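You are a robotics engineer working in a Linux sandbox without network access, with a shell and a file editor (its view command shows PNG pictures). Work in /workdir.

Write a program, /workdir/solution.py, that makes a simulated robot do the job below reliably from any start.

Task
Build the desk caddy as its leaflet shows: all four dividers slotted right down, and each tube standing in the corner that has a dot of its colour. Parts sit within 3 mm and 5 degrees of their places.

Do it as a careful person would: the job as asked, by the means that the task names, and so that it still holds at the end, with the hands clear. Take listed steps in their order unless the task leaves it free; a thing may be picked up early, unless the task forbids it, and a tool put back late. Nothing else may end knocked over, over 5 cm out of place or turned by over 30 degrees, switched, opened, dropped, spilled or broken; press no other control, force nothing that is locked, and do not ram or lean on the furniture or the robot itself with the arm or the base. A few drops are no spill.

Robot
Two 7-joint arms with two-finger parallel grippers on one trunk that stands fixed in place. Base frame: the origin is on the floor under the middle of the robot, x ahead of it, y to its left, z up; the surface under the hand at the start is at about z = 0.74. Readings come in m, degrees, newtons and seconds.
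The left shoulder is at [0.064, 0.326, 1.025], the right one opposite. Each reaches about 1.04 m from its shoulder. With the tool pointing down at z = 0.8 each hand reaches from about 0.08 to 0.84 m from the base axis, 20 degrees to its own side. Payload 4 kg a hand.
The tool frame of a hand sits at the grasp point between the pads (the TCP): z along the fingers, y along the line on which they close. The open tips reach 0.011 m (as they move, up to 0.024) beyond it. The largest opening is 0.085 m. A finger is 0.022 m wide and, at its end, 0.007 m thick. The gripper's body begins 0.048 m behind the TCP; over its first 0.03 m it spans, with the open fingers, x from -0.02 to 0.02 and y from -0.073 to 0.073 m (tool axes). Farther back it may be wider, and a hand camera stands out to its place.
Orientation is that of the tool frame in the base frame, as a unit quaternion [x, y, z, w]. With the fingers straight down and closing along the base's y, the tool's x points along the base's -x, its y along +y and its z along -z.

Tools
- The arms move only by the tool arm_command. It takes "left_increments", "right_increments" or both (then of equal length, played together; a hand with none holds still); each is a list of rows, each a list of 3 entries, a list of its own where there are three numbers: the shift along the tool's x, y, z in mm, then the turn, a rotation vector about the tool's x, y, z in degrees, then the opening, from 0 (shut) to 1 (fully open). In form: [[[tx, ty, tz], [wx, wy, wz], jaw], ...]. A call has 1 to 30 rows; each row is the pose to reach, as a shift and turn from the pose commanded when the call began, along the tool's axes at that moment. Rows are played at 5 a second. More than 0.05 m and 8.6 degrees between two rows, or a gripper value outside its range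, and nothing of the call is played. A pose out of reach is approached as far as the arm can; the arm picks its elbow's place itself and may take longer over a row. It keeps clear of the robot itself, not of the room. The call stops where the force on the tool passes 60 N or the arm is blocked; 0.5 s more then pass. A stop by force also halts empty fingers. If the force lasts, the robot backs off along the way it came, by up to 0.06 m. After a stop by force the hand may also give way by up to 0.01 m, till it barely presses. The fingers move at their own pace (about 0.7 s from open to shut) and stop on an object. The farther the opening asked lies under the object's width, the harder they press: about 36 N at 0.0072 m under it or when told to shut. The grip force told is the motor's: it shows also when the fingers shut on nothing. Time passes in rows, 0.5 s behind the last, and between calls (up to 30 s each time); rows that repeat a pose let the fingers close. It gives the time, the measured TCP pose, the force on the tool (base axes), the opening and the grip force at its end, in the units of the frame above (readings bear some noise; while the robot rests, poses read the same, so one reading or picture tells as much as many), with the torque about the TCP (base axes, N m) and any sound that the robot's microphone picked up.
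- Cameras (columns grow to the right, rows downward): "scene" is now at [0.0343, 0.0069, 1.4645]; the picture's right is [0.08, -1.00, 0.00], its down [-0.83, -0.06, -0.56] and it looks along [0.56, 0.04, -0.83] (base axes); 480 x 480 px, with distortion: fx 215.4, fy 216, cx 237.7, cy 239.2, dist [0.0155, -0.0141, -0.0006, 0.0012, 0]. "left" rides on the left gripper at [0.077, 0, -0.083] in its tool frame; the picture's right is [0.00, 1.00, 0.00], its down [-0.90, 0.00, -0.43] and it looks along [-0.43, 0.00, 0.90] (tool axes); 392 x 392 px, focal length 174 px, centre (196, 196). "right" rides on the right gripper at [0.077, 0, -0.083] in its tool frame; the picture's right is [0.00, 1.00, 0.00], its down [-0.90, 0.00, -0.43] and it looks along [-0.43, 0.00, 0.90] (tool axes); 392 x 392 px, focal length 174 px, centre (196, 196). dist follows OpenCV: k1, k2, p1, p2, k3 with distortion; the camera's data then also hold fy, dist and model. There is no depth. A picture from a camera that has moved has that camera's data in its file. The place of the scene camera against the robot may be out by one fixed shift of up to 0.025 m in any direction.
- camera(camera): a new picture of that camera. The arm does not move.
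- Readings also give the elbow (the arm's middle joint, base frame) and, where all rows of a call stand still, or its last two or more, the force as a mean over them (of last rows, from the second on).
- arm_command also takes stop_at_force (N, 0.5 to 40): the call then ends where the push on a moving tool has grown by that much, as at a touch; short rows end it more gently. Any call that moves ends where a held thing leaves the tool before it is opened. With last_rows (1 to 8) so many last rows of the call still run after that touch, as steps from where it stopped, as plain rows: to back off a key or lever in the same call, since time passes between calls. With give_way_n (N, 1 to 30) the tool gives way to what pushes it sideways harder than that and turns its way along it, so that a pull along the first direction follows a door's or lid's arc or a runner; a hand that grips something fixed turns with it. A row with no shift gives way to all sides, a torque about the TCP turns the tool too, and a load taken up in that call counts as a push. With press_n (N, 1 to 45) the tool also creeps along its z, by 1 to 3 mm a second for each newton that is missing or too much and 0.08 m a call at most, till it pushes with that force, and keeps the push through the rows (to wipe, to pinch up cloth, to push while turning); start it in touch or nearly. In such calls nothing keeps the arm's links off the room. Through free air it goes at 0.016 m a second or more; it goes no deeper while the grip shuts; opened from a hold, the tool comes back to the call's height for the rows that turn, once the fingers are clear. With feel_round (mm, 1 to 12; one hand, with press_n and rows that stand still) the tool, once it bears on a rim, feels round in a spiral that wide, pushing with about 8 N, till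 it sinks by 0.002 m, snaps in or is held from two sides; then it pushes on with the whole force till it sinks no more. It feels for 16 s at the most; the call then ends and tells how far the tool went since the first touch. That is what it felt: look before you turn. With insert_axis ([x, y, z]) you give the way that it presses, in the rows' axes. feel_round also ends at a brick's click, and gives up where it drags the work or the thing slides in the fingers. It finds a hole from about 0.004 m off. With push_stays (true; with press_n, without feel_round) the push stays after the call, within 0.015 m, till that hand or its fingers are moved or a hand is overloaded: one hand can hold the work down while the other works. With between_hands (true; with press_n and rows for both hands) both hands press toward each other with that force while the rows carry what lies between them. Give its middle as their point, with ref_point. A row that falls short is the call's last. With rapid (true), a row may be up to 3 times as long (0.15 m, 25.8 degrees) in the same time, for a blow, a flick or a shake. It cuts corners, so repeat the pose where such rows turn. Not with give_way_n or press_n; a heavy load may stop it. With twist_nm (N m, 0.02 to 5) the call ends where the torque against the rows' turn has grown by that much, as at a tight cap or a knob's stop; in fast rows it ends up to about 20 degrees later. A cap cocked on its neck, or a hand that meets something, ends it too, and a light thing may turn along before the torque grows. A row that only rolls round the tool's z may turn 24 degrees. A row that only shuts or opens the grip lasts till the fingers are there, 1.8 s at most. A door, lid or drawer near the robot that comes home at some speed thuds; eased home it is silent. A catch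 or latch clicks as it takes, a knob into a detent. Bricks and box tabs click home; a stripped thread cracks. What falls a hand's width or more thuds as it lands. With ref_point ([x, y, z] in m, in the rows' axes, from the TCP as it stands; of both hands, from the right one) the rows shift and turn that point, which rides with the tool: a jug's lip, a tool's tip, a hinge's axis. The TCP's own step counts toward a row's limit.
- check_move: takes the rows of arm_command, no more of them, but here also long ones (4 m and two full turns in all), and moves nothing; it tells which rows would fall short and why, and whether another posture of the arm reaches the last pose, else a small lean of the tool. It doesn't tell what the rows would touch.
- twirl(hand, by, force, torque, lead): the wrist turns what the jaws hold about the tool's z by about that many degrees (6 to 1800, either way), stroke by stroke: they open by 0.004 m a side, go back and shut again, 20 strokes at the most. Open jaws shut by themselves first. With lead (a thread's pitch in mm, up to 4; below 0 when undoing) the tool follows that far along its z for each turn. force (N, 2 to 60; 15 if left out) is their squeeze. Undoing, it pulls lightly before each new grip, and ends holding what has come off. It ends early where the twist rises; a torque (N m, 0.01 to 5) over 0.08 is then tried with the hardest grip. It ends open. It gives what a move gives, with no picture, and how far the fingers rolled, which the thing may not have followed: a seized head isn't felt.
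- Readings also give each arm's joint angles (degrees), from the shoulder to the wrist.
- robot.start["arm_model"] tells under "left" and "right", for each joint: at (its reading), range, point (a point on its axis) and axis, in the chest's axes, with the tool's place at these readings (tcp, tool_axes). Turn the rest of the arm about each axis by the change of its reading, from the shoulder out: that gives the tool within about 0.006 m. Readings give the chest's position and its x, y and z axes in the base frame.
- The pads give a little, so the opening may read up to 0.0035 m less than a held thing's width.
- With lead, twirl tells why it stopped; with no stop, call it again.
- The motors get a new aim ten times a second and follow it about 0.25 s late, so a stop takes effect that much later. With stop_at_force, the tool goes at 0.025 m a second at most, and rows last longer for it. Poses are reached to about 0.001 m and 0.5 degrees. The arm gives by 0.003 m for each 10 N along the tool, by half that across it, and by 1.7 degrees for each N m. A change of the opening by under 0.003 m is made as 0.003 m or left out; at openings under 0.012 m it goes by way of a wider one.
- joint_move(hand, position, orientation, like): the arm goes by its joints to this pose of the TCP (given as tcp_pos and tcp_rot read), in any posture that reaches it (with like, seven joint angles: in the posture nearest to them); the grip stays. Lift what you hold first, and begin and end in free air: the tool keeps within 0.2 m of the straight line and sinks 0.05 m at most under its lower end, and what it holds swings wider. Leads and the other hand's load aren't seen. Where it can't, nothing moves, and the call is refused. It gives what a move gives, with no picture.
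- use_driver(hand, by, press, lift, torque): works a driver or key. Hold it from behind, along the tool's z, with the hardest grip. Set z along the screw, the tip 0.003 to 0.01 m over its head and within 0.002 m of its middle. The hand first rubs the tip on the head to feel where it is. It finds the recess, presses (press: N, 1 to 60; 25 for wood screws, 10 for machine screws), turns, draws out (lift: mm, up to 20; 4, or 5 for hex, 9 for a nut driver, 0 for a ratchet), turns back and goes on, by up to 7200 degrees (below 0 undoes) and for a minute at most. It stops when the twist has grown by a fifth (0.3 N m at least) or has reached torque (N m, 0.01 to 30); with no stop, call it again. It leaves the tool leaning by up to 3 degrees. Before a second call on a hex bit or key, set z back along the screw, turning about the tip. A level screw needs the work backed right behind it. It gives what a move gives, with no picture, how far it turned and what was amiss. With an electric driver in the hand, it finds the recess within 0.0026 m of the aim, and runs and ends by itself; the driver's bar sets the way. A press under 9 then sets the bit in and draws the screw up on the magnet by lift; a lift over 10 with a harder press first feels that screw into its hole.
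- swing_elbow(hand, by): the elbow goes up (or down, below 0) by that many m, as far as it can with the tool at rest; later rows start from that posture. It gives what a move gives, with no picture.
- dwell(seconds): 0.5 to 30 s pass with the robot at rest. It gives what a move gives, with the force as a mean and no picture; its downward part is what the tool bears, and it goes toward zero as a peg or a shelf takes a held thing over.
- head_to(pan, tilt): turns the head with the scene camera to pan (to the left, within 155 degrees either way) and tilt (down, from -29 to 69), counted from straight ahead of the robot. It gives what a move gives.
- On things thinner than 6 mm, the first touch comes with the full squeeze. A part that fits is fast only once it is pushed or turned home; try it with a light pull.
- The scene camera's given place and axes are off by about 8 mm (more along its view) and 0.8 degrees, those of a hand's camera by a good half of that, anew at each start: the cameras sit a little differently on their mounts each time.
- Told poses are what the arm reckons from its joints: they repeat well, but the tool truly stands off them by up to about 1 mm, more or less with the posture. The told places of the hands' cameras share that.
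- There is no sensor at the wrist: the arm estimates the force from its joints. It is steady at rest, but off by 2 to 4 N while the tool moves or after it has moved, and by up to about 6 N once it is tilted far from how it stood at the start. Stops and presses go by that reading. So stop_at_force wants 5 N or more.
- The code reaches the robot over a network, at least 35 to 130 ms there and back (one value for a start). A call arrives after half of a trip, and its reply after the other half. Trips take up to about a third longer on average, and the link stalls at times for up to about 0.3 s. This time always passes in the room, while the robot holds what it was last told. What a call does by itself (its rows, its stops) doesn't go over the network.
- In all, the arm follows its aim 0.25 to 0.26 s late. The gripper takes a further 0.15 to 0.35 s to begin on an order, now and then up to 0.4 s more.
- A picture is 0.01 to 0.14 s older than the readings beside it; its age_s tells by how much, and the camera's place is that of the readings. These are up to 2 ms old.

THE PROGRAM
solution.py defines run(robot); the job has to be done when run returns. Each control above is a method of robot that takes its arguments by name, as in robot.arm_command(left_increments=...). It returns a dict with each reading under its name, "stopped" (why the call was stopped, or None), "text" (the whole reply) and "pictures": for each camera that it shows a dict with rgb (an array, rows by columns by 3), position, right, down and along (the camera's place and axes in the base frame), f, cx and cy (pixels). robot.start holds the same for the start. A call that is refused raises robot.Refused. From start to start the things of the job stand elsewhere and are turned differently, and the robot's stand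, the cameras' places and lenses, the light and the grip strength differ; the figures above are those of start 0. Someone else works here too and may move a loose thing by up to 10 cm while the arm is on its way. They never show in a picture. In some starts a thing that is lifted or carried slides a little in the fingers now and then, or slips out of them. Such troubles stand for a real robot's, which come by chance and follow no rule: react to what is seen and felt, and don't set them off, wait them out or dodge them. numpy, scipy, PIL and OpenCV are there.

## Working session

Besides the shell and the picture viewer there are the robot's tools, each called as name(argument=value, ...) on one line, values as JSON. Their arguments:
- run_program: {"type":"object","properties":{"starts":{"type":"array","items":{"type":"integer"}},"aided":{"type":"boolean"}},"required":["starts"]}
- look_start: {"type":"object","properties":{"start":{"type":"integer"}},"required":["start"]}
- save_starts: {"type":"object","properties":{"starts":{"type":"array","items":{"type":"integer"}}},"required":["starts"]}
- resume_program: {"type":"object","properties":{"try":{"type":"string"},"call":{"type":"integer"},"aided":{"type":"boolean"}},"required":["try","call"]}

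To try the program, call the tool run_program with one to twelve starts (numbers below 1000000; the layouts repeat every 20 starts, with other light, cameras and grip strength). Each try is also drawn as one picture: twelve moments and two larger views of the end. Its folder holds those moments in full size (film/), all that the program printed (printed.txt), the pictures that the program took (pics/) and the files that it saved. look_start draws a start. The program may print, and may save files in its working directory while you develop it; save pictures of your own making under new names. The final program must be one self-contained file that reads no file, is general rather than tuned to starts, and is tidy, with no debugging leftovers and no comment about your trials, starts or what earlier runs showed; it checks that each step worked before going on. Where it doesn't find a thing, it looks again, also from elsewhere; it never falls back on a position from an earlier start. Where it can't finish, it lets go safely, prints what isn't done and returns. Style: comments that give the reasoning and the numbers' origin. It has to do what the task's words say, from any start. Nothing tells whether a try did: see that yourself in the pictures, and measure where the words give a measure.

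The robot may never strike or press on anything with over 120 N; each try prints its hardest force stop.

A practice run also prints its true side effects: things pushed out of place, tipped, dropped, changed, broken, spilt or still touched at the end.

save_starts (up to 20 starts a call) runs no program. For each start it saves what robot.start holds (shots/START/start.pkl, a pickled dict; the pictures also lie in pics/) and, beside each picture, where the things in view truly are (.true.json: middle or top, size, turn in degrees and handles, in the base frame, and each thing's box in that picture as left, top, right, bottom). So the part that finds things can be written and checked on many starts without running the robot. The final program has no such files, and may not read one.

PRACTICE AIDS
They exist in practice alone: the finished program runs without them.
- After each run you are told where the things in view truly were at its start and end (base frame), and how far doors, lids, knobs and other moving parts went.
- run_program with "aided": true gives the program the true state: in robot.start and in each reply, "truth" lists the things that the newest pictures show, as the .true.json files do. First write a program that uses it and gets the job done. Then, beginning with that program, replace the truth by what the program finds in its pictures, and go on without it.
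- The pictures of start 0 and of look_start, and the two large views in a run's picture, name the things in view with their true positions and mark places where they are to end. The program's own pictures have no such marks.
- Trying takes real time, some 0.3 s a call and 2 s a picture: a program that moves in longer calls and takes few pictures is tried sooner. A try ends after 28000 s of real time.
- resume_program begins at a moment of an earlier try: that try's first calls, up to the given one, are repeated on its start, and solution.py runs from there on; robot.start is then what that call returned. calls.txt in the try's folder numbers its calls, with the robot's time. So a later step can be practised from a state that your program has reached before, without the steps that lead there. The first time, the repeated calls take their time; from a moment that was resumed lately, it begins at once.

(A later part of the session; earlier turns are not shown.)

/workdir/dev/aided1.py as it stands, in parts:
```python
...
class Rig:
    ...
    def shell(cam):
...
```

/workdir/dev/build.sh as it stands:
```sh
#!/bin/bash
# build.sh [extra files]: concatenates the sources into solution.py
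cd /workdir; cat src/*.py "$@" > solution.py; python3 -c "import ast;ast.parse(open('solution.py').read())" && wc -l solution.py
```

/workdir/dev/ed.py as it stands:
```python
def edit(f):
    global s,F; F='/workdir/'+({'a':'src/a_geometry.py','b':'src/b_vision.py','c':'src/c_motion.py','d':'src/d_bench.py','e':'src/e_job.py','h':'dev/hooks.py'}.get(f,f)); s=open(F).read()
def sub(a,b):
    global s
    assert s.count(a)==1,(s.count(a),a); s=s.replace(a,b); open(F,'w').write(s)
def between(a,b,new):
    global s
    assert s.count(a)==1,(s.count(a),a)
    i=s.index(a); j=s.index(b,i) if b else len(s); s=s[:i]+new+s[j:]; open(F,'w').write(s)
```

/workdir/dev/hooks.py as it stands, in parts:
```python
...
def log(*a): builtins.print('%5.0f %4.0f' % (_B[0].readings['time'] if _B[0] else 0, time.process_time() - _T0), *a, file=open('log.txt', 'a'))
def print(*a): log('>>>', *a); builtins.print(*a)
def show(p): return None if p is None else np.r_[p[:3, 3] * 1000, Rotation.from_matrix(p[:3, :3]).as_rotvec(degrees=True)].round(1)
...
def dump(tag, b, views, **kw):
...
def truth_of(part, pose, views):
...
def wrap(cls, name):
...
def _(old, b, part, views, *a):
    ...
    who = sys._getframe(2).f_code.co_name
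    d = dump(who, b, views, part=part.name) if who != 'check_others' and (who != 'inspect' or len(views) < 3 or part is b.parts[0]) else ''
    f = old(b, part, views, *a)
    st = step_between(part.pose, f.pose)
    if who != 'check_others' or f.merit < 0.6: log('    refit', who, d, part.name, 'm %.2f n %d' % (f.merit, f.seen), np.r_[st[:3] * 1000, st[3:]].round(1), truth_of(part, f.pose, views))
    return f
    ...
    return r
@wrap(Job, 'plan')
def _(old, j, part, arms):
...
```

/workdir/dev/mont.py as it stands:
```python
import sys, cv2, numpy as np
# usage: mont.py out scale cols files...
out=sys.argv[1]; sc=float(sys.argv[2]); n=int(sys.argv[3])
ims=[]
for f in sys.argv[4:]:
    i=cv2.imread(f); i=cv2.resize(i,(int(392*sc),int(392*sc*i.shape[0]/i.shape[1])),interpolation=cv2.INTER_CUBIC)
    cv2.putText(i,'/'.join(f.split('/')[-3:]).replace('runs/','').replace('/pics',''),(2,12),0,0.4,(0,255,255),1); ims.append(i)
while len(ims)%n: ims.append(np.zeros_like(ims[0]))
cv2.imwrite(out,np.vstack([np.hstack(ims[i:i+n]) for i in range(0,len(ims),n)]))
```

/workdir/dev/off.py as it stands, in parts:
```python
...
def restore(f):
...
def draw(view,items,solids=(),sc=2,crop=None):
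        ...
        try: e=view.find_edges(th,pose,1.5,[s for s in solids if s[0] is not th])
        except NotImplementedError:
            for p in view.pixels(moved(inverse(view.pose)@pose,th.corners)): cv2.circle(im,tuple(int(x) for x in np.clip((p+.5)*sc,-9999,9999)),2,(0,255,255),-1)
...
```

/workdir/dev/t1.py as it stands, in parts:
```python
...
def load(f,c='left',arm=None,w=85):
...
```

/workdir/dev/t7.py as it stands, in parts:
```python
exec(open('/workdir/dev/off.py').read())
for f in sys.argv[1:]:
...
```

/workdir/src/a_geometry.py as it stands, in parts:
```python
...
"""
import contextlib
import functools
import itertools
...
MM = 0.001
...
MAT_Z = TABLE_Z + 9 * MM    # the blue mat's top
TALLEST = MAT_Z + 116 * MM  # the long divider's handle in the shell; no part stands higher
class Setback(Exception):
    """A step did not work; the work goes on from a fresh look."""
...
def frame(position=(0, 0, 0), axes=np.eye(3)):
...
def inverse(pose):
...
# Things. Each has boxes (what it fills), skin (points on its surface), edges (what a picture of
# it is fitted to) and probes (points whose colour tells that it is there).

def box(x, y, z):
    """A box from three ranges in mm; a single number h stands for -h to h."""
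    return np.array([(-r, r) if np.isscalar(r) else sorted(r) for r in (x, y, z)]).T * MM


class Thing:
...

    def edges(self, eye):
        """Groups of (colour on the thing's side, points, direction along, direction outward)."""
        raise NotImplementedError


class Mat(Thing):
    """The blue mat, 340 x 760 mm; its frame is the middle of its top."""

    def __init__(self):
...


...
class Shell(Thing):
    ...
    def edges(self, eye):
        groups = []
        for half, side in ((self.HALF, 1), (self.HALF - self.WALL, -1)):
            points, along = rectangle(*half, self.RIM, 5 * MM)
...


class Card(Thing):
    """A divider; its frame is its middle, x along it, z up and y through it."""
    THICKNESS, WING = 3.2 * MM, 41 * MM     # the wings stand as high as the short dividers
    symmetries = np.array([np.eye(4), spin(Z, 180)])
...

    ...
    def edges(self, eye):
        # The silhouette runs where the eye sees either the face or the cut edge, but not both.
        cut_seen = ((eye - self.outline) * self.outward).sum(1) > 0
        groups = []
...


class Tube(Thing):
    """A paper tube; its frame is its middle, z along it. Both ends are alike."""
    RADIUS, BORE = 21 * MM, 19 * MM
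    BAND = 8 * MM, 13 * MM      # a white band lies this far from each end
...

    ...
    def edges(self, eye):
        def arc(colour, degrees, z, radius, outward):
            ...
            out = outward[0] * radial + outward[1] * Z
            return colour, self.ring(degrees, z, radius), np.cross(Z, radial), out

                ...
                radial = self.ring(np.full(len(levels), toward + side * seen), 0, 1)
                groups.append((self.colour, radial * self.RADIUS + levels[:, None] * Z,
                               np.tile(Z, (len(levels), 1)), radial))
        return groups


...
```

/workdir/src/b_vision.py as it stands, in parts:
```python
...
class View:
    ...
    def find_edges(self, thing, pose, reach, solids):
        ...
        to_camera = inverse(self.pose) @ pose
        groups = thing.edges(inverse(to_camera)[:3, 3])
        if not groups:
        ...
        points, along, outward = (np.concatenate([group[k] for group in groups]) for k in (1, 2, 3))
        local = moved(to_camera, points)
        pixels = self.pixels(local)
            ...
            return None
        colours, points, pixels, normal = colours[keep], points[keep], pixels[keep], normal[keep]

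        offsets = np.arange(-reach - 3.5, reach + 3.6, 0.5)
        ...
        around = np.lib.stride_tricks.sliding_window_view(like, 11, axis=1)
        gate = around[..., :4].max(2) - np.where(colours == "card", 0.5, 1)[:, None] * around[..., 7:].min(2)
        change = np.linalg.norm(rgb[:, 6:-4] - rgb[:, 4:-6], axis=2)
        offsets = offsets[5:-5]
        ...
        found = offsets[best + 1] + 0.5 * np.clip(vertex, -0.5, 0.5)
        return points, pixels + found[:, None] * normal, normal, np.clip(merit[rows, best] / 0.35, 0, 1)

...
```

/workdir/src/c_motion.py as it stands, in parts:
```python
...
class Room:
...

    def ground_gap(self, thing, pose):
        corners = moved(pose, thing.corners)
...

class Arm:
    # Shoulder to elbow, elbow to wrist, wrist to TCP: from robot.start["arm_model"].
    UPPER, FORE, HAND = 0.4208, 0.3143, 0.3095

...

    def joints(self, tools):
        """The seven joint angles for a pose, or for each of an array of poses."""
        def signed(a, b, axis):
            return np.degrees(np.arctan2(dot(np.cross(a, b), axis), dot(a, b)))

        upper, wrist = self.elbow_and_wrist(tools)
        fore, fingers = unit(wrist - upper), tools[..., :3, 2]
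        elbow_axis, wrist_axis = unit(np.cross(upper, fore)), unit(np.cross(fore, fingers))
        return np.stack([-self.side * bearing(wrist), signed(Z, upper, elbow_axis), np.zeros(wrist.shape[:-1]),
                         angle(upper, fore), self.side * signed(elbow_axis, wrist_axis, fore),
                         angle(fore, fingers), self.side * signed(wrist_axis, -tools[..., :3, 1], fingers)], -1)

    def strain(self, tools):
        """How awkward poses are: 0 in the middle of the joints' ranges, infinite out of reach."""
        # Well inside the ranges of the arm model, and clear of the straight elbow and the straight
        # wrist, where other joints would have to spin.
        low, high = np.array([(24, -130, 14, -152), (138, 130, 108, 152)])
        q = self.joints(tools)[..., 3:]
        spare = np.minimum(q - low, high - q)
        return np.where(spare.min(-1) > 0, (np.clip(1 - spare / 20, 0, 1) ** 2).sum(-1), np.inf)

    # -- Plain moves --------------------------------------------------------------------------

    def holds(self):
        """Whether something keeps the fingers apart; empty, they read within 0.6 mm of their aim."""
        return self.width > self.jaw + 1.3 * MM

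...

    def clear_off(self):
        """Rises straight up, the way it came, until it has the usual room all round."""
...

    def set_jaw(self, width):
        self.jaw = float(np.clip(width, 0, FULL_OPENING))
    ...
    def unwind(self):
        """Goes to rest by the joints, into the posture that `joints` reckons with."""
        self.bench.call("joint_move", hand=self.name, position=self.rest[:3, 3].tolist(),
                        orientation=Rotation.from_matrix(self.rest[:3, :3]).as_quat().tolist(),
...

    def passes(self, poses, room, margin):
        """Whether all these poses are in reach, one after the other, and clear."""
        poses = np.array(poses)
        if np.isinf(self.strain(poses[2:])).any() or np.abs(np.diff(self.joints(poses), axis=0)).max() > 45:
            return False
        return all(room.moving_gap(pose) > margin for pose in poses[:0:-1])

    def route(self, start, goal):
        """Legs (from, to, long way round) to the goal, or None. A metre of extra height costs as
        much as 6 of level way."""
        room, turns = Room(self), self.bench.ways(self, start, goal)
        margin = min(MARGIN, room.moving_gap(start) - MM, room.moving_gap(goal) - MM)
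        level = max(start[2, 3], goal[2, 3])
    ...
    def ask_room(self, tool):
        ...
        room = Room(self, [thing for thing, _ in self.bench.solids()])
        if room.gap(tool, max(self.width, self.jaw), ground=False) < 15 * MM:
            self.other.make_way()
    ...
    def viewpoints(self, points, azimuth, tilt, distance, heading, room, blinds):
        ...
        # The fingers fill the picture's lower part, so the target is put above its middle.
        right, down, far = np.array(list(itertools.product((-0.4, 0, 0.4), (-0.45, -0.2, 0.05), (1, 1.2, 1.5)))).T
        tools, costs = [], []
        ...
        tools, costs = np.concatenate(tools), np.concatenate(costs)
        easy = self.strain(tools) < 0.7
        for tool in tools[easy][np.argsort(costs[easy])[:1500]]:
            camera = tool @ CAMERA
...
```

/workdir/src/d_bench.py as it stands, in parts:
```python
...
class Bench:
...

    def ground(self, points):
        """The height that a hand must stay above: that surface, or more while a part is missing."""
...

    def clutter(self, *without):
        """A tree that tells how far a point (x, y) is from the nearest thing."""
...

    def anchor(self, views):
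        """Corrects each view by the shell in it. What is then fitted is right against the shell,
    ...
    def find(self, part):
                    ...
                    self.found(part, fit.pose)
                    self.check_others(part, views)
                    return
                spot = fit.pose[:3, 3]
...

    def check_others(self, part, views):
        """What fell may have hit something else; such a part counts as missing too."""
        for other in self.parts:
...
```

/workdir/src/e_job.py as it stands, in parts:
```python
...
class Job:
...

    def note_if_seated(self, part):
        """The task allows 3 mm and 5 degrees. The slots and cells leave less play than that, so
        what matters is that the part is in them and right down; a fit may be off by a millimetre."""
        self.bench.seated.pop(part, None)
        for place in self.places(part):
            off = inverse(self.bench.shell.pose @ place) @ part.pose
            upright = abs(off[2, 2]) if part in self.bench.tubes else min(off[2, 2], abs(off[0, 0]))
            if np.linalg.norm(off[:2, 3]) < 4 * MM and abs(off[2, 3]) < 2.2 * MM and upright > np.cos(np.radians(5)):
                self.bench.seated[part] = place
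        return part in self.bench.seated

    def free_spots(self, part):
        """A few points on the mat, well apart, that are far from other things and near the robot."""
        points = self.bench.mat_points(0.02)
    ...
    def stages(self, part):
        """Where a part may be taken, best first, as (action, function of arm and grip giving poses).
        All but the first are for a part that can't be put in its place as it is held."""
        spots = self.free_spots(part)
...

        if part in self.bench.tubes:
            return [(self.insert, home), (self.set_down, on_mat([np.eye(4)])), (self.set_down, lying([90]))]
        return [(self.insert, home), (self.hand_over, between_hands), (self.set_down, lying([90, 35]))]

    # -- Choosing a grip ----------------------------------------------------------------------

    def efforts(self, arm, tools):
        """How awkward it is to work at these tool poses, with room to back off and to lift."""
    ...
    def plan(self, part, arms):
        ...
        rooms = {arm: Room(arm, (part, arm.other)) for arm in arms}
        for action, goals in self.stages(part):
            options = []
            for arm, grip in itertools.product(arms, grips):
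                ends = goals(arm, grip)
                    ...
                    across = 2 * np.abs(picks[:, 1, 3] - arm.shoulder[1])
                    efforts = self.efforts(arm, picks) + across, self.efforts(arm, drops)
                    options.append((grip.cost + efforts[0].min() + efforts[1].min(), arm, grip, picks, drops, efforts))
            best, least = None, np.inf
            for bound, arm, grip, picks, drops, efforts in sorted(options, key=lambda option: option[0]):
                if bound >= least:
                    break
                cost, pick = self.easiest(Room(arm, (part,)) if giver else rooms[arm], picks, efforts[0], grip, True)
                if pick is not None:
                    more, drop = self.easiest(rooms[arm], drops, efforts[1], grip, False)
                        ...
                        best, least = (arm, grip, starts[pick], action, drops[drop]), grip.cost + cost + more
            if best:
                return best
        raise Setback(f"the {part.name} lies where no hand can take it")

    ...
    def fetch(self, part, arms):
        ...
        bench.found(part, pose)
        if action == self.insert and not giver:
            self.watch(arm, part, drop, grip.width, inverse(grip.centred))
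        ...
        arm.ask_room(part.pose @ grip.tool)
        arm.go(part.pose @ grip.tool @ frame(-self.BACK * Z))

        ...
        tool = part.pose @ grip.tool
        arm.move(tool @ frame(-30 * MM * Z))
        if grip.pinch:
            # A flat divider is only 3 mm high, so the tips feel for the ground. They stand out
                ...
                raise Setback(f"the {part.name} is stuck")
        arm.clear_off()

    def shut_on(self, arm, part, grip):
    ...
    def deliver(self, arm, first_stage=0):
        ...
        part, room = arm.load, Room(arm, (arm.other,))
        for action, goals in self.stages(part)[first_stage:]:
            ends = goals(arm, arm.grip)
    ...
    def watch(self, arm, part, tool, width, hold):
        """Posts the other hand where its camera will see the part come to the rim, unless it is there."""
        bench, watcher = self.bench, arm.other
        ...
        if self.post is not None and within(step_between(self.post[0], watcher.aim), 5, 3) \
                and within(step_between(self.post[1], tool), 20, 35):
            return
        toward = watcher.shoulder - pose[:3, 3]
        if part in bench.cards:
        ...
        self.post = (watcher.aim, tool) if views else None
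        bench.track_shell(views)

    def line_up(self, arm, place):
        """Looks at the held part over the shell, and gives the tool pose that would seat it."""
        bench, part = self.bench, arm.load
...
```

```bash
cd /workdir; cat > /tmp/v.py <<'E'
import pickle,glob,numpy as np
for f in sorted(glob.glob('runs/013_start5/d*.pkl'))[33:41]:
    d=pickle.load(open(f,'rb')); r=d['state']['readings']
    print(f,r['time'],r['left_tcp_pos'],r['right_tcp_pos'],[(t['centre'],t['tilt']) for v in d['views'] for t in (v['truth'] or []) if t['name'].startswith('purple')])
E
python3 /tmp/v.py; ls runs/013_start5/pics | tail -8; python3 dev/mont.py /tmp/a.png 1.0 3 $(ls runs/013_start5/pics/*.png | tail -9 | head -6)
```

```text
runs/013_start5/d34_line_up.pkl 401.6 [0.4975, 0.2791, 0.8547] [0.5024, 0.1391, 0.8502] [([0.554, -0.188, 0.789], 0), ([0.554, -0.188, 0.789], 0)]
runs/013_start5/d35_inspect.pkl 417.8 [0.4975, 0.2791, 0.8547] [0.502, 0.1387, 0.8387] [([0.554, -0.188, 0.789], 0), ([0.554, -0.188, 0.789], 0)]
runs/013_start5/d36_fetch.pkl 428.4 [0.582, 0.3536, 0.8998] [0.4184, 0.0898, 0.9467] [([0.554, -0.188, 0.789], 0)]
runs/013_start5/d37_line_up.pkl 444.3 [0.5001, 0.0903, 0.9051] [0.4184, 0.0898, 0.9466] [([0.554, -0.188, 0.789], 0), ([0.554, -0.188, 0.789], 0)]
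runs/013_start5/d38_inspect.pkl 459.0 [0.5012, 0.0885, 0.9035] [0.4184, 0.0898, 0.9466] [([0.554, -0.188, 0.789], 0), ([0.554, -0.188, 0.789], 0)]
runs/013_start5/d39_fetch.pkl 472.2 [0.6274, -0.1878, 0.8048] [0.4012, 0.0164, 0.8739] [([0.554, -0.188, 0.789], 0)]
runs/013_start5/d40_route.pkl 486.3 [0.3405, 0.3198, 1.0601] [0.3391, -0.3201, 1.0597] []
runs/013_start5/d41_route.pkl 497.2 [0.3405, 0.3197, 1.0601] [0.3401, -0.3202, 1.0599] []
407_right.json
407_right.png
412_right.json
412_right.png
416_right.json
416_right.png
420_right.json
420_right.png
```

View /tmp/a.png

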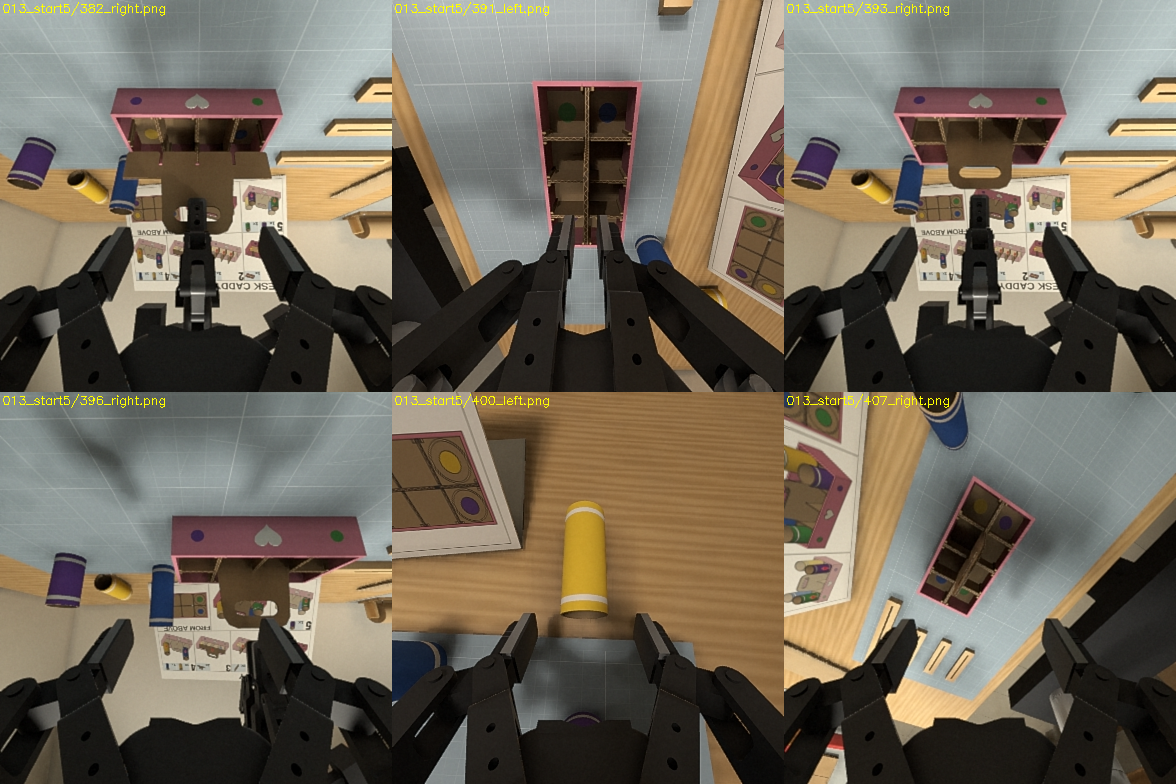

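```bash
cd /workdir; cat > /tmp/v.py <<'E'
import pickle,glob,numpy as np
for f in sorted(glob.glob('runs/013_start5/d*.pkl'))[:34]:
    d=pickle.load(open(f,'rb')); r=d['state']['readings']
    print(f[16:],r['time'],r['left_tcp_pos'],r['right_tcp_pos'],[(t['centre'],t['tilt']) for v in d['views'] for t in (v['truth'] or []) if t['name'].startswith('purple')][-1:])
E
python3 /tmp/v.py | awk '{k=$(NF-3) $(NF-2); if (k!=p) print; p=k}'
```

```text
d01_survey.pkl 102.6 [0.34, 0.3196, 1.0595] [0.3396, -0.3202, 1.0599] [([0.483, -0.131, 0.789], 0)]
d02_fetch.pkl 117.9 [0.3923, 0.3528, 0.8484] [0.5012, -0.0951, 0.8541] [([0.554, -0.188, 0.789], 0)]
```

```bash
cd /workdir; cat > /tmp/e.py <<'E'
exec(open('/workdir/dev/ed.py').read())
edit('a')
sub("import contextlib\n","import collections\nimport contextlib\n")
sub('''# it is fitted to) and probes (points whose colour tells that it is there).
''','''# it is fitted to) and probes (points whose colour tells that it is there).

# A stretch of outline as one eye sees it: the colour on the thing's side, points, the directions
# along it and outward, and for each point the way to a crease that runs just inside it.
Edge = collections.namedtuple("Edge", "colour points along outward crease", defaults=[0])

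''')
between("\n    def edges(self, eye):\n        \"\"\"Groups of","\n\nclass Mat","")
between("        groups = []\n        for half, side in ((self.HALF, 1)","\n\nclass Card",'''        edges = []
        for half, side in ((self.HALF, 1), (self.HALF - self.WALL, -1)):
            points, along = rectangle(*half, self.RIM, 5 * MM)
            edges.append(Edge("rim", points, along, side * np.cross(along, Z)))
        return edges
''')
between("        cut_seen = ((eye","\n\nclass Tube",'''        cut_seen = dot(eye - self.outline, self.outward) > 0
        edges = []
        for side in (-1, 1):
            on = cut_seen != (side * eye[1] > self.THICKNESS / 2)
            across = side * self.THICKNESS * Y
            crease = -across * cut_seen[on, None] * (side * eye[1] < -self.THICKNESS)
            edges.append(Edge("card", self.outline[on] + across / 2, self.along[on],
                              unit(self.outward[on] + side * Y), crease))
        return edges
''')
sub("            return colour, self.ring(degrees, z, radius), np.cross(Z, radial), out","            return Edge(colour, self.ring(degrees, z, radius), np.cross(Z, radial), out)")
sub('''                groups.append((self.colour, radial * self.RADIUS + levels[:, None] * Z,
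                               np.tile(Z, (len(levels), 1)), radial))
        return groups''','''                edges.append(Edge(self.colour, radial * self.RADIUS + levels[:, None] * Z, Z, radial))
        return edges''')
s=s.replace("groups","edges"); open(F,'w').write(s)
edit('b')
between("        groups = thing.edges(","        local = moved(to_camera, points)",'''        edges = thing.edges(inverse(to_camera)[:3, 3])
        if not edges:
            return None
        colours = np.repeat([edge.colour for edge in edges], [len(edge.points) for edge in edges])
        points, along, outward, crease = (
            np.concatenate([np.broadcast_to(edge[k], edge.points.shape) for edge in edges]) for k in (1, 2, 3, 4))
''')
sub("        colours, points, pixels, normal = colours[keep], points[keep], pixels[keep], normal[keep]\n","        colours, points, crease, pixels, normal = (a[keep] for a in (colours, points, crease, pixels, normal))\n")
sub('''        gate = around[..., :4].max(2) - np.where(colours == "card", 0.5, 1)[:, None] * around[..., 7:].min(2)
''','''        inside, outside = around[..., :4].max(2), around[..., 7:].min(2)
        gate = inside - np.where(colours == "card", 0.5, 1)[:, None] * outside
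''')
sub('''        return points, pixels + found[:, None] * normal,''','''        # With card beyond it too, what was found may be the crease and not the outline.
        to_crease = dot(self.pixels(moved(to_camera, points + crease)) - pixels, normal)
        points = points + crease * ((outside[rows, best + 1] > 0.5) & (abs(found - to_crease) < abs(found)))[:, None]
        return points, pixels + found[:, None] * normal,''')
edit('c')
between("    def ground_gap(self, thing, pose):","\n\nclass Arm",'''    def ground_gap(self, thing, pose, high):
        """With `high`, the gap to the tallest part, wherever that may have been moved unseen."""
        corners = moved(pose, thing.corners)
        ground = TALLEST if high or self.bench.missing else self.bench.surface(corners)
        # The table ends 0.24 m beyond each end of the mat, on one side at a wall.
        side = 0.60 - np.abs(moved(inverse(self.bench.mat.pose), corners)[:, 1]).max()
        return min((corners[:, 2] - ground).min(), side)

    def hand_gap(self, tool, width):
        """The smallest gap to things and to the other arm; the arms keep 0.11 m between their axes."""
        apart = np.linalg.norm(self.arm.bones(tool)[:, None] - self.bones, axis=2).min(initial=1)
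        return min(self.thing_gap(hand_shape(round(width / MM)), tool), apart - 0.11)

    def gap(self, tool, width, high=False):
        return min(self.hand_gap(tool, width), self.ground_gap(hand_shape(round(width / MM)), tool, high))

    def moving_gap(self, tool, high=False):
        """The same for the hand as it is now, with what it holds."""
        arm = self.arm
        gap = self.gap(tool, max(arm.width, arm.jaw), high)
        if arm.load:
            pose = tool @ arm.hold
            gap = min(gap, self.thing_gap(arm.load, pose), self.ground_gap(arm.load, pose, high))
        return gap
''')
between("    def joints(self, tools):","    # -- Plain moves",'''    def joints(self, tools):
        """The seven joint angles, roughly, for a pose or for each of an array of poses."""
        def signed(a, b, axis):
            return np.degrees(np.arctan2(dot(np.cross(a, b), axis), dot(a, b)))

        upper, wrist = self.elbow_and_wrist(tools)
        fore, fingers = unit(wrist - upper), tools[..., :3, 2]
        elbow_axis, wrist_axis = unit(np.cross(upper, fore)), unit(np.cross(fore, fingers))
        twist, bend = self.side * signed(elbow_axis, wrist_axis, fore), angle(fore, fingers)
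        roll = twist + self.side * signed(wrist_axis, -tools[..., :3, 1], fingers)
        # Near a straight wrist the arm swings its elbow instead of twisting the forearm. Its joint
        # readings show about the twist that a wrist bent by 35 degrees more would need.
        twist = np.degrees(np.arctan2(bend * np.sin(np.radians(twist)), bend * np.cos(np.radians(twist)) + 35))
        return np.stack([-self.side * bearing(wrist), signed(Z, upper, elbow_axis), np.zeros(wrist.shape[:-1]),
                         angle(upper, fore), twist, bend, wrapped(roll - twist)], -1)

    def strain(self, tools):
        """How awkward poses are: 0 in the middle of the joints' ranges, infinite out of reach."""
        # Well inside the ranges of the arm model, and clear of the straight elbow. A straight
        # wrist is possible, but not liked.
        low, high = np.array([(24, -85, -8, -152), (138, 85, 108, 152)])
        q = self.joints(tools)[..., 3:]
        spare = np.minimum(q - low, high - q)
        return np.where(spare.min(-1) > 0, (np.clip(1 - spare / 30, 0, 1) ** 2).sum(-1), np.inf)

''')
between("    def clear_off(self):","    def set_jaw",'''    def clear_off(self, high=False):
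        """Rises straight up, the way it came, until it has the usual room all round."""
        room = Room(self)
        for rise in np.arange(0, 0.2, 0.01):
            if room.moving_gap(frame(rise * Z) @ self.aim, high) > MARGIN:
                break
        if rise:
            self.shift(rise * Z)

''')
sub('''        """Goes to rest by the joints, into the posture that `joints` reckons with."""
''','''        """Goes to rest by the joints, into the posture that `joints` reckons with. Such a move may
        sink by 0.05 m and swing what is held, so the hand first rises well clear."""
        if self.aim[2, 3] < 1.0:
            with contextlib.suppress(Setback):
                self.move(raised(self.aim, 1.03))
''')
between("    def passes(self, poses, room, margin):","    def route(",'''    def passes(self, poses, room, margin):
        """Whether all these poses are in reach, one after the other, and clear. An empty hand goes
        below the parts' tops only straight up or down."""
        poses = np.array(poses)
        if np.isinf(self.strain(poses[2:])).any() or np.abs(np.diff(self.joints(poses), axis=0)).max() > 45:
            return False
        high = not self.load and not np.allclose(poses[0, :2], poses[-1, :2])
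        return all(room.moving_gap(pose, high) > margin for pose in poses[:0:-1])

''')
sub("margin = min(MARGIN, room.moving_gap(start) - MM, room.moving_gap(goal) - MM)","margin = min(MARGIN, room.moving_gap(start), room.moving_gap(goal)) - MM")
sub("room.gap(tool, max(self.width, self.jaw), ground=False) < 15 * MM","room.hand_gap(tool, max(self.width, self.jaw)) < 15 * MM")
sub("        easy = self.strain(tools) < 0.7\n","        lowest = moved(tools, hand_shape(85).corners)[..., 2].min(1)\n        easy = (self.strain(tools) < 0.7) & (lowest > TALLEST + MARGIN)\n")
sub("(1, 1.2, 1.5)))).T","(1, 1.12, 1.25, 1.5)))).T")
edit('d')
between("    def ground(self, points):","    def clutter","")
sub("                    self.check_others(part, views)\n","                    self.check_parts(views)    # what fell may have hit something else\n")
between("\n    def check_others(",None,"")
sub('''    def anchor(self, views):''','''    def check_parts(self, views):
        """Counts a part as missing if its place is in plain sight and it isn't there."""
        for part in self.parts:
            if part.pose is not None and not self.holder(part):
                fit = Fit(part, part.pose, views, self.solids(part), part.unsure, (3, 2, 1.5))
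                if fit.seen > 30 and fit.merit < 0.35:
                    self.lose(part)

    def anchor(self, views):''')
edit('e')
between("    def note_if_seated(","    def free_spots",'''    def note_if_seated(self, part):
        """The task allows 3 mm and 5 degrees. The slots and cells leave less play than that, so
        what matters is that the part is in them and right down; a fit may be off by a millimetre."""
        bench = self.bench
        bench.seated.pop(part, None)
        for place in self.places(part):
            off = inverse(bench.shell.pose @ place) @ part.pose
            upright = abs(off[2, 2]) if part in bench.tubes else min(off[2, 2], abs(off[0, 0]))
            if np.linalg.norm(off[:2, 3]) < 4 * MM and off[2, 3] < 2.2 * MM and upright > np.cos(np.radians(5)):
                bench.seated[part], part.pose = place, bench.shell.pose @ place
        return part in bench.seated

''')
sub('''        """Where a part may be taken, best first, as (action, function of arm and grip giving poses).
        All but the first are for a part that can't be put in its place as it is held."""''','''        """Where a part may be taken, as (cost, action, function of arm and grip giving poses). All
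        but the first are detours, for a part that can't be put in its place as it is held."""''')
between("        if part in self.bench.tubes:\n            return [(self.insert, home)","    # -- Choosing a grip",'''        if part in self.bench.tubes:
            # Standing a lying tube up first is worth it where that spares an awkward reach.
            detour = 20 if abs(part.pose[2, 2]) > 0.9 else 3, self.set_down, on_mat([np.eye(4)])
            return [(0, self.insert, home), detour, (40, self.set_down, lying([90]))]
        return [(0, self.insert, home), (20, self.hand_over, between_hands), (40, self.set_down, lying([90, 35]))]

''')
sub('''        for action, goals in self.stages(part):
            options = []
''','''        best, least = None, np.inf
        for detour, action, goals in self.stages(part):
            if detour >= least:
                break
            options = []
''')
sub("efforts = self.efforts(arm, picks) + across, self.efforts(arm, drops)","efforts = self.efforts(arm, picks) + across, self.efforts(arm, drops) + detour")
sub("            best, least = None, np.inf\n            for bound","            for bound")
sub('''            if best:
                return best
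        raise Setback(f"the {part.name} lies where no hand can take it")''','''        if not best:
            raise Setback(f"the {part.name} lies where no hand can take it")
        return best''')
between("        if action == self.insert and not giver:","        arm.go(part.pose @ grip.tool @ frame(-self.BACK",'''        tool = pose @ grip.tool
        self.shunned.append(tool)
        if not giver:
            views = self.watch(arm, part, drop, grip.width, inverse(grip.centred)) if action == self.insert else []
            # Anything within 10 cm may have been moved into the hand's way.
            area = tool[:3, 3] - 0.07 * tool[:3, 2] + rectangle(0.1, 0.1, -0.07, 0.07)[0]
            heading = tilt_and_heading(tool)[1]
            bench.check_parts(views + arm.look(area, heading, 10, 0.3, heading))
            if bench.missing:
                self.shunned.pop()
                raise Setback(f"the {next(iter(bench.missing)).name} isn't where it was")
        arm.jaw = grip.opening
        arm.ask_room(tool)
''')
sub("arm.go(part.pose @ grip.tool @ frame(-self.BACK * Z))","arm.go(tool @ frame(-self.BACK * Z))")
sub("        arm.move(tool @ frame(-30 * MM * Z))\n        if grip.pinch:","        if grip.pinch:")
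sub("for action, goals in self.stages(part)[first_stage:]:","for _, action, goals in self.stages(part)[first_stage:]:")
sub('''        """Posts the other hand where its camera will see the part come to the rim, unless it is there."""''','''        """Posts the other hand where its camera will see the part come to the rim. Gives its
        picture from there, unless it stood there already."""''')
sub("20, 35):\n            return\n","20, 35):\n            return []\n")
sub("        bench.track_shell(views)\n\n    def line_up","        bench.track_shell(views)\n        return views\n\n    def line_up")
sub("                arm.clear_off()\n            with","                arm.clear_off(high=True)\n            with")
edit('h')
sub("who != 'check_others' and (who != 'inspect' or len(views) < 3 or part is b.parts[0])","who != 'inspect' or len(views) < 3 or part is b.parts[0]")
sub("if who != 'check_others' or f.merit < 0.6: log(","log(")
sub("@wrap(Job, 'plan')",'''@wrap(Bench, 'check_parts')
def _(old, b, views):
    d = dump('check', b, views); before = set(b.missing); poses = {p: p.pose for p in b.parts}
    old(b, views)
    for p in set(b.missing) - before: log('   check lost', d, p.name, truth_of(p, poses[p], views))
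@wrap(Job, 'regroup')
def _(old, j):
    r = j.bench.readings
    log('      ', [(r[a + '_tcp_pos'], r[a + '_ft_force'], np.round(r[a + '_joint angles']).tolist()) for a in ('left', 'right')])
    old(j)
@wrap(Job, 'plan')''')
edit('dev/off.py')
sub("except NotImplementedError:","except AttributeError:")
E
python3 /tmp/e.py; dev/build.sh dev/hooks.py; cat > /tmp/v.py <<'E'
exec(open('/workdir/dev/off.py').read())
for run in ('013_start5','013_start0'):
  for f in sorted(glob.glob(f'runs/{run}/d*_inspect.pkl')):
    b,V,d=restore(f)
    j=Job.__new__(Job); j.bench=b
    for p in ([b.named[d['part']]] if len(V)<3 else b.cards[:3]):
        if p not in b.cards: continue
        p.pose[2,3]=MAT_Z+Shell.FLOOR+p.height/2
        fit=b.refit(p,V,p.unsure); st=step_between(p.pose,fit.pose)
        print(f[5:],p.name,'%.2f %d'%(fit.merit,fit.seen),np.r_[st[:3]*1000,st[3:]].round(1))
b,V,d=restore('runs/013_start5/d38_inspect.pkl')
j=Job.__new__(Job); j.bench=b; j.shunned=[]; b.arms[0].load=None
arm,grip,pose,action,drop=j.plan(b.tubes[0],b.arms); print(arm.name,action.__name__,show(pose@grip.tool),tilt_and_heading(pose@grip.tool),arm.joints(pose@grip.tool),tilt_and_heading(drop),arm.joints(drop))
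E
python3 /tmp/v.py
```

```text
2042 solution.py
013_start5/d04_inspect.pkl short divider 1 0.90 144 [ 0.2 -0.2  0.7 -0.5  0.2  0.6]
013_start5/d08_inspect.pkl short divider 1 0.93 133 [-0.3  0.5 -0.1 -0.2  0.7  0.1]
013_start5/d11_inspect.pkl short divider 2 0.91 144 [ 0.2 -0.3  0.9  0.   0.1 -0.1]
013_start5/d15_inspect.pkl short divider 2 0.92 132 [-0.3  0.2  0.3 -0.4  0.3 -0.7]
013_start5/d18_inspect.pkl short divider 3 0.85 144 [-0.9 -0.3  1.4  0.1 -0.1 -0.3]
013_start5/d22_inspect.pkl short divider 3 0.88 137 [ 0.1 -0.2  1.4  0.2 -0.  -0.2]
013_start5/d26_inspect.pkl short divider 3 0.84 138 [-0.6 -0.4  1.7 -0.2  0.3 -0.1]
013_start5/d31_inspect.pkl short divider 3 0.88 143 [-0.2 -0.   1.  -0.5  0.3 -0.1]
013_start5/d35_inspect.pkl short divider 3 0.85 136 [-0.2  0.2  0.2  0.9  0.2  0.1]
013_start5/d38_inspect.pkl long divider 0.94 407 [ 0.4  0.2  0.3  0.   0.2 -0.3]
013_start0/d04_inspect.pkl short divider 1 0.90 144 [-0.4 -1.   0.7 -0.5 -0.6 -0.6]
013_start0/d07_inspect.pkl short divider 2 0.90 141 [-1.4 -0.9  0.9  0.1  0.  -0.3]
013_start0/d10_inspect.pkl short divider 3 0.85 144 [-0.3 -0.8  1.6 -0.6 -0.  -0.1]
013_start0/d13_inspect.pkl long divider 0.91 397 [ 0.5 -0.1  0.3 -0.3  0.3  0.1]
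013_start0/d27_inspect.pkl short divider 1 0.89 134 [-0.2  0.5  1.   0.6  1.3  0.5]
013_start0/d27_inspect.pkl short divider 2 0.78 164 [ 0.6  0.5  2.   0.   1.6 -0.3]
013_start0/d27_inspect.pkl short divider 3 0.83 151 [ 0.1  0.8  0.5 -1.4  1.9 -0.5]
013_start0/d31_inspect.pkl short divider 2 0.82 51 [-0.7 -0.7 -1.7  1.3 -0.8  0.1]
013_start0/d32_inspect.pkl short divider 1 0.88 150 [-0.3 -0.   1.4 -0.3 -0.7  0. ]
013_start0/d32_inspect.pkl short divider 2 0.85 164 [ 0.9  0.7  1.6 -1.4 -0.2 -0.7]
013_start0/d32_inspect.pkl short divider 3 0.78 140 [-0.4  0.3 -0.8 -0.3  0.3  0.1]
013_start0/d36_inspect.pkl short divider 2 0.81 76 [-0.5 -0.8 -1.2  0.7 -1.5  0.3]
013_start0/d37_inspect.pkl short divider 1 0.90 144 [ 0.3 -0.2  1.4 -0.2 -0.3  0.4]
013_start0/d37_inspect.pkl short divider 2 0.82 163 [ 1.1  0.6  1.4 -1.4  0.  -0.7]
013_start0/d37_inspect.pkl short divider 3 0.85 137 [-0.3 -0.3 -0.9 -0.1  0.5  0.4]
right insert [ 668.1 -185.2  765.8 -165.    -3.4  -69.5] (array([  1.91, -45.63,   0.  ]), np.float64(2.3936715210696407)) [ 19.97  51.73   0.   113.29  64.68  31.64 -80.44] (array([43.61, 11.09,  0.  ]), np.float64(-75.72834188197784)) [ 14.55  50.03   0.    87.09 -35.58  58.64 -73.16]
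```

```bash
cd /workdir; cat > /tmp/e.py <<'E'
exec(open('/workdir/dev/ed.py').read())
edit('e')
sub("off[2, 3] < 2.2 * MM","off[2, 3] < 3 * MM")
E
python3 /tmp/e.py; dev/build.sh dev/hooks.py
cat > dev/brief.sh <<'E'
#!/bin/bash
# brief.sh run-dirs: the log without the lines that went well
for d in "$@"; do echo "== $d"; awk '
/refit/ { for(i=1;i<=NF;i++) if($i=="m"){m=$(i+1)}; if (m+0>=0.62) next }
/shut True|lower True|  watch /{next}
/search  /{ if ($0 !~ /m 0\.[0-6]/) next }
/^ +[0-9]+ +[0-9]+    (short|long|yellow|blue|purple|green)/{next}
/survey \[/ { if ($0 ~ /missing \[\]/) next }
{print}' $d/log.txt | cut -c1-${W:-190}; done
E
chmod +x dev/brief.sh
```

```text
2042 solution.py
```

run_program(starts=[5,2,11,7], aided=true)

```text
start 5: the program ran to its end; ended at 224 s after 117 calls; force stops 0; side effects: none; picture: runs/015_start5/film.png
truly, at the start (base frame, m): short divider middle [0.512, 0.354, 0.769], turned -90.0 degrees; short divider middle [0.452, 0.354, 0.769], turned -90.0 degrees; short divider middle [0.392, 0.354, 0.769], turned -90.0 degrees; long handle divider middle [0.585, 0.354, 0.805], turned -90.0 degrees; blue paper tube middle [0.603, -0.046, 0.804], turned 174.0 degrees; yellow paper tube middle [0.707, -0.184, 0.76], turned -88.0 degrees; green paper tube middle [0.424, -0.216, 0.789], turned -174.0 degrees; purple paper tube middle [0.483, -0.131, 0.789], turned -94.0 degrees; caddy shell middle [0.502, 0.094, 0.772], turned -90.0 degrees; desk caddy project board middle [0.462, 0.094, 0.752], turned -90.0 degrees; desk caddy leaflet middle [0.795, 0.11, 0.873], turned -82.0 degrees
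truly, at the end (base frame, m): short divider middle [0.512, 0.354, 0.769], turned -90.0 degrees; short divider middle [0.452, 0.354, 0.769], turned -90.0 degrees; short divider middle [0.392, 0.354, 0.769], turned -90.0 degrees; long handle divider middle [0.585, 0.354, 0.805], turned -90.0 degrees; blue paper tube middle [0.603, -0.046, 0.804], turned 174.0 degrees; yellow paper tube middle [0.707, -0.184, 0.76], turned -88.0 degrees; green paper tube middle [0.424, -0.216, 0.789], turned -174.0 degrees; purple paper tube middle [0.483, -0.131, 0.789], turned -94.0 degrees; desk caddy project board middle [0.462, 0.094, 0.752], turned -90.0 degrees; caddy shell middle [0.502, 0.094, 0.772], turned -90.0 degrees
Setback: the right hand was held up: out of reach
Setback: the right hand was held up: stopped in row 8 (right hand): the arm was blocked; the commanded pose is now the measured one
Setback: the right hand was held up: stopped in row 3 (right hand): the arm was blocked (upper arm on something outside); the commanded pose is now the measured one
Setback: the right hand was held up: stopped in row 4 (right hand): the arm was blocked (upper arm on something outside); the commanded pose is now the measured one
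Setback: the right hand was held up: stopped in row 3 (right hand): the arm was blocked (upper arm on something outside); the commanded pose is now the measured one
Setback: the right hand was held up: out of reach
Not in place: short divider 1, short divider 2, short divider 3, long divider, yellow tube, blue tube, purple tube, green tube

start 2: the program ran to its end; ended at 240 s after 139 calls; force stops 0; side effects: none; picture: runs/015_start2/film.png
truly, at the start (base frame, m): short divider middle [0.562, 0.404, 0.769], turned -90.0 degrees; short divider middle [0.502, 0.404, 0.769], turned -90.0 degrees; short divider middle [0.442, 0.404, 0.769], turned -90.0 degrees; long handle divider middle [0.635, 0.404, 0.805], turned -90.0 degrees; blue paper tube middle [0.647, -0.017, 0.804], turned -123.0 degrees; yellow paper tube middle [0.696, -0.312, 0.76], turned 19.0 degrees; green paper tube middle [0.499, -0.3, 0.76], turned 0.0 degrees; purple paper tube middle [0.474, -0.049, 0.789], turned 110.0 degrees; caddy shell middle [0.552, 0.144, 0.772], turned -90.0 degrees; desk caddy project board middle [0.512, 0.144, 0.752], turned -90.0 degrees; desk caddy leaflet middle [0.812, 0.084, 0.873], turned -93.0 degrees; cardboard base middle [0.781, 0.6, 0.745], turned 89.0 degrees
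truly, at the end (base frame, m): short divider middle [0.552, 0.145, 0.773], turned -179.0 degrees; short divider middle [0.502, 0.404, 0.769], turned -90.0 degrees; short divider middle [0.552, 0.096, 0.773], turned -179.0 degrees; long handle divider middle [0.635, 0.404, 0.805], turned -90.0 degrees; blue paper tube middle [0.647, -0.017, 0.804], turned -123.0 degrees; yellow paper tube middle [0.696, -0.312, 0.76], turned 19.0 degrees; green paper tube middle [0.499, -0.3, 0.76], turned 0.0 degrees; purple paper tube middle [0.474, -0.049, 0.789], turned 110.0 degrees; desk caddy project board middle [0.512, 0.144, 0.752], turned -90.0 degrees; caddy shell middle [0.552, 0.144, 0.772], turned -89.0 degrees
Setback: the short divider 3 lies where no hand can take it
Setback: the short divider 3 lies where no hand can take it
Setback: the short divider 3 lies where no hand can take it
Setback: the short divider 3 lies where no hand can take it
Setback: the short divider 3 lies where no hand can take it
Setback: the short divider 3 lies where no hand can take it
Not in place: short divider 3, long divider, yellow tube, blue tube, purple tube, green tube

start 11: the program ran to its end; ended at 682 s after 426 calls; force stops 0; side effects: none; picture: runs/015_start11/film.png
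truly, at the start (base frame, m): short divider middle [0.662, 0.404, 0.769], turned -90.0 degrees; short divider middle [0.602, 0.404, 0.769], turned -90.0 degrees; short divider middle [0.542, 0.404, 0.769], turned -90.0 degrees; long handle divider middle [0.735, 0.404, 0.805], turned -90.0 degrees; blue paper tube middle [0.751, -0.063, 0.804], turned -16.0 degrees; yellow paper tube middle [0.739, -0.21, 0.804], turned 32.0 degrees; green paper tube middle [0.615, -0.195, 0.789], turned 30.0 degrees; purple paper tube middle [0.583, -0.038, 0.789], turned -122.0 degrees; desk caddy project board middle [0.612, 0.144, 0.752], turned -90.0 degrees; caddy shell middle [0.652, 0.144, 0.772], turned -90.0 degrees
truly, at the end (base frame, m): short divider middle [0.618, 0.234, 0.773], turned 172.0 degrees; short divider middle [0.611, 0.186, 0.773], turned 172.0 degrees; short divider middle [0.605, 0.138, 0.773], turned 172.0 degrees; long handle divider middle [0.612, 0.186, 0.809], turned -98.0 degrees; blue paper tube middle [0.645, 0.255, 0.808], turned -69.0 degrees; yellow paper tube middle [0.627, 0.109, 0.808], turned 98.0 degrees; green paper tube middle [0.615, -0.194, 0.789], turned 30.0 degrees; purple paper tube middle [0.563, 0.117, 0.815], turned -83.0 degrees; caddy shell middle [0.611, 0.186, 0.772], turned -98.0 degrees; desk caddy project board middle [0.61, 0.145, 0.752], turned -90.0 degrees
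Setback: the right hand was held up: out of reach
Setback: the left hand finds no clear way
Setback: the purple tube isn't right in its place
Setback: the shell isn't where it was
Setback: the shell isn't where it was
Setback: the shell isn't where it was
Setback: the shell isn't where it was
Setback: the shell isn't where it was
Not in place: purple tube, green tube

start 7: the program ran to its end; ended at 542 s after 337 calls; force stops 0; side effects: none; picture: runs/015_start7/film.png
truly, at the start (base frame, m): short divider middle [0.512, 0.204, 0.769], turned -90.0 degrees; short divider middle [0.452, 0.204, 0.769], turned -90.0 degrees; short divider middle [0.392, 0.204, 0.769], turned -90.0 degrees; long handle divider middle [0.585, 0.204, 0.805], turned -90.0 degrees; blue paper tube middle [0.572, -0.246, 0.804], turned -90.0 degrees; yellow paper tube middle [0.618, -0.376, 0.804], turned -5.0 degrees; green paper tube middle [0.49, -0.5, 0.761], turned 5.0 degrees; purple paper tube middle [0.421, -0.234, 0.789], turned -46.0 degrees; caddy shell middle [0.502, -0.056, 0.772], turned -90.0 degrees; desk caddy project board middle [0.462, -0.056, 0.752], turned -90.0 degrees
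truly, at the end (base frame, m): short divider middle [0.516, -0.008, 0.773], turned -4.0 degrees; short divider middle [0.513, -0.056, 0.773], turned -4.0 degrees; short divider middle [0.51, -0.104, 0.773], turned -4.0 degrees; long handle divider middle [0.419, 0.096, 0.757], turned -51.0 degrees; blue paper tube middle [0.572, -0.246, 0.804], turned -90.0 degrees; yellow paper tube middle [0.618, -0.376, 0.804], turned -5.0 degrees; green paper tube middle [0.49, -0.5, 0.761], turned 5.0 degrees; purple paper tube middle [0.421, -0.234, 0.789], turned -46.0 degrees; cardboard base middle [0.568, 0.431, 0.745], turned 83.0 degrees; caddy shell middle [0.513, -0.056, 0.772], turned -94.0 degrees; desk caddy project board middle [0.462, -0.056, 0.752], turned -90.0 degrees
Setback: the short divider 1 slipped from the left hand
Setback: the short divider 2 slipped from the left hand
Setback: the left hand was held up: out of reach
Setback: the right hand didn't get hold of the short divider 2
Setback: the left hand finds no clear way
Setback: the left hand was held up: out of reach
Setback: the left hand was held up: out of reach
Setback: the left hand was held up: out of reach
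Setback: the left hand was held up: out of reach
Setback: the left hand was held up: out of reach
Setback: the left hand was held up: out of reach
Not in place: long divider, yellow tube, blue tube, purple tube, green tube
```

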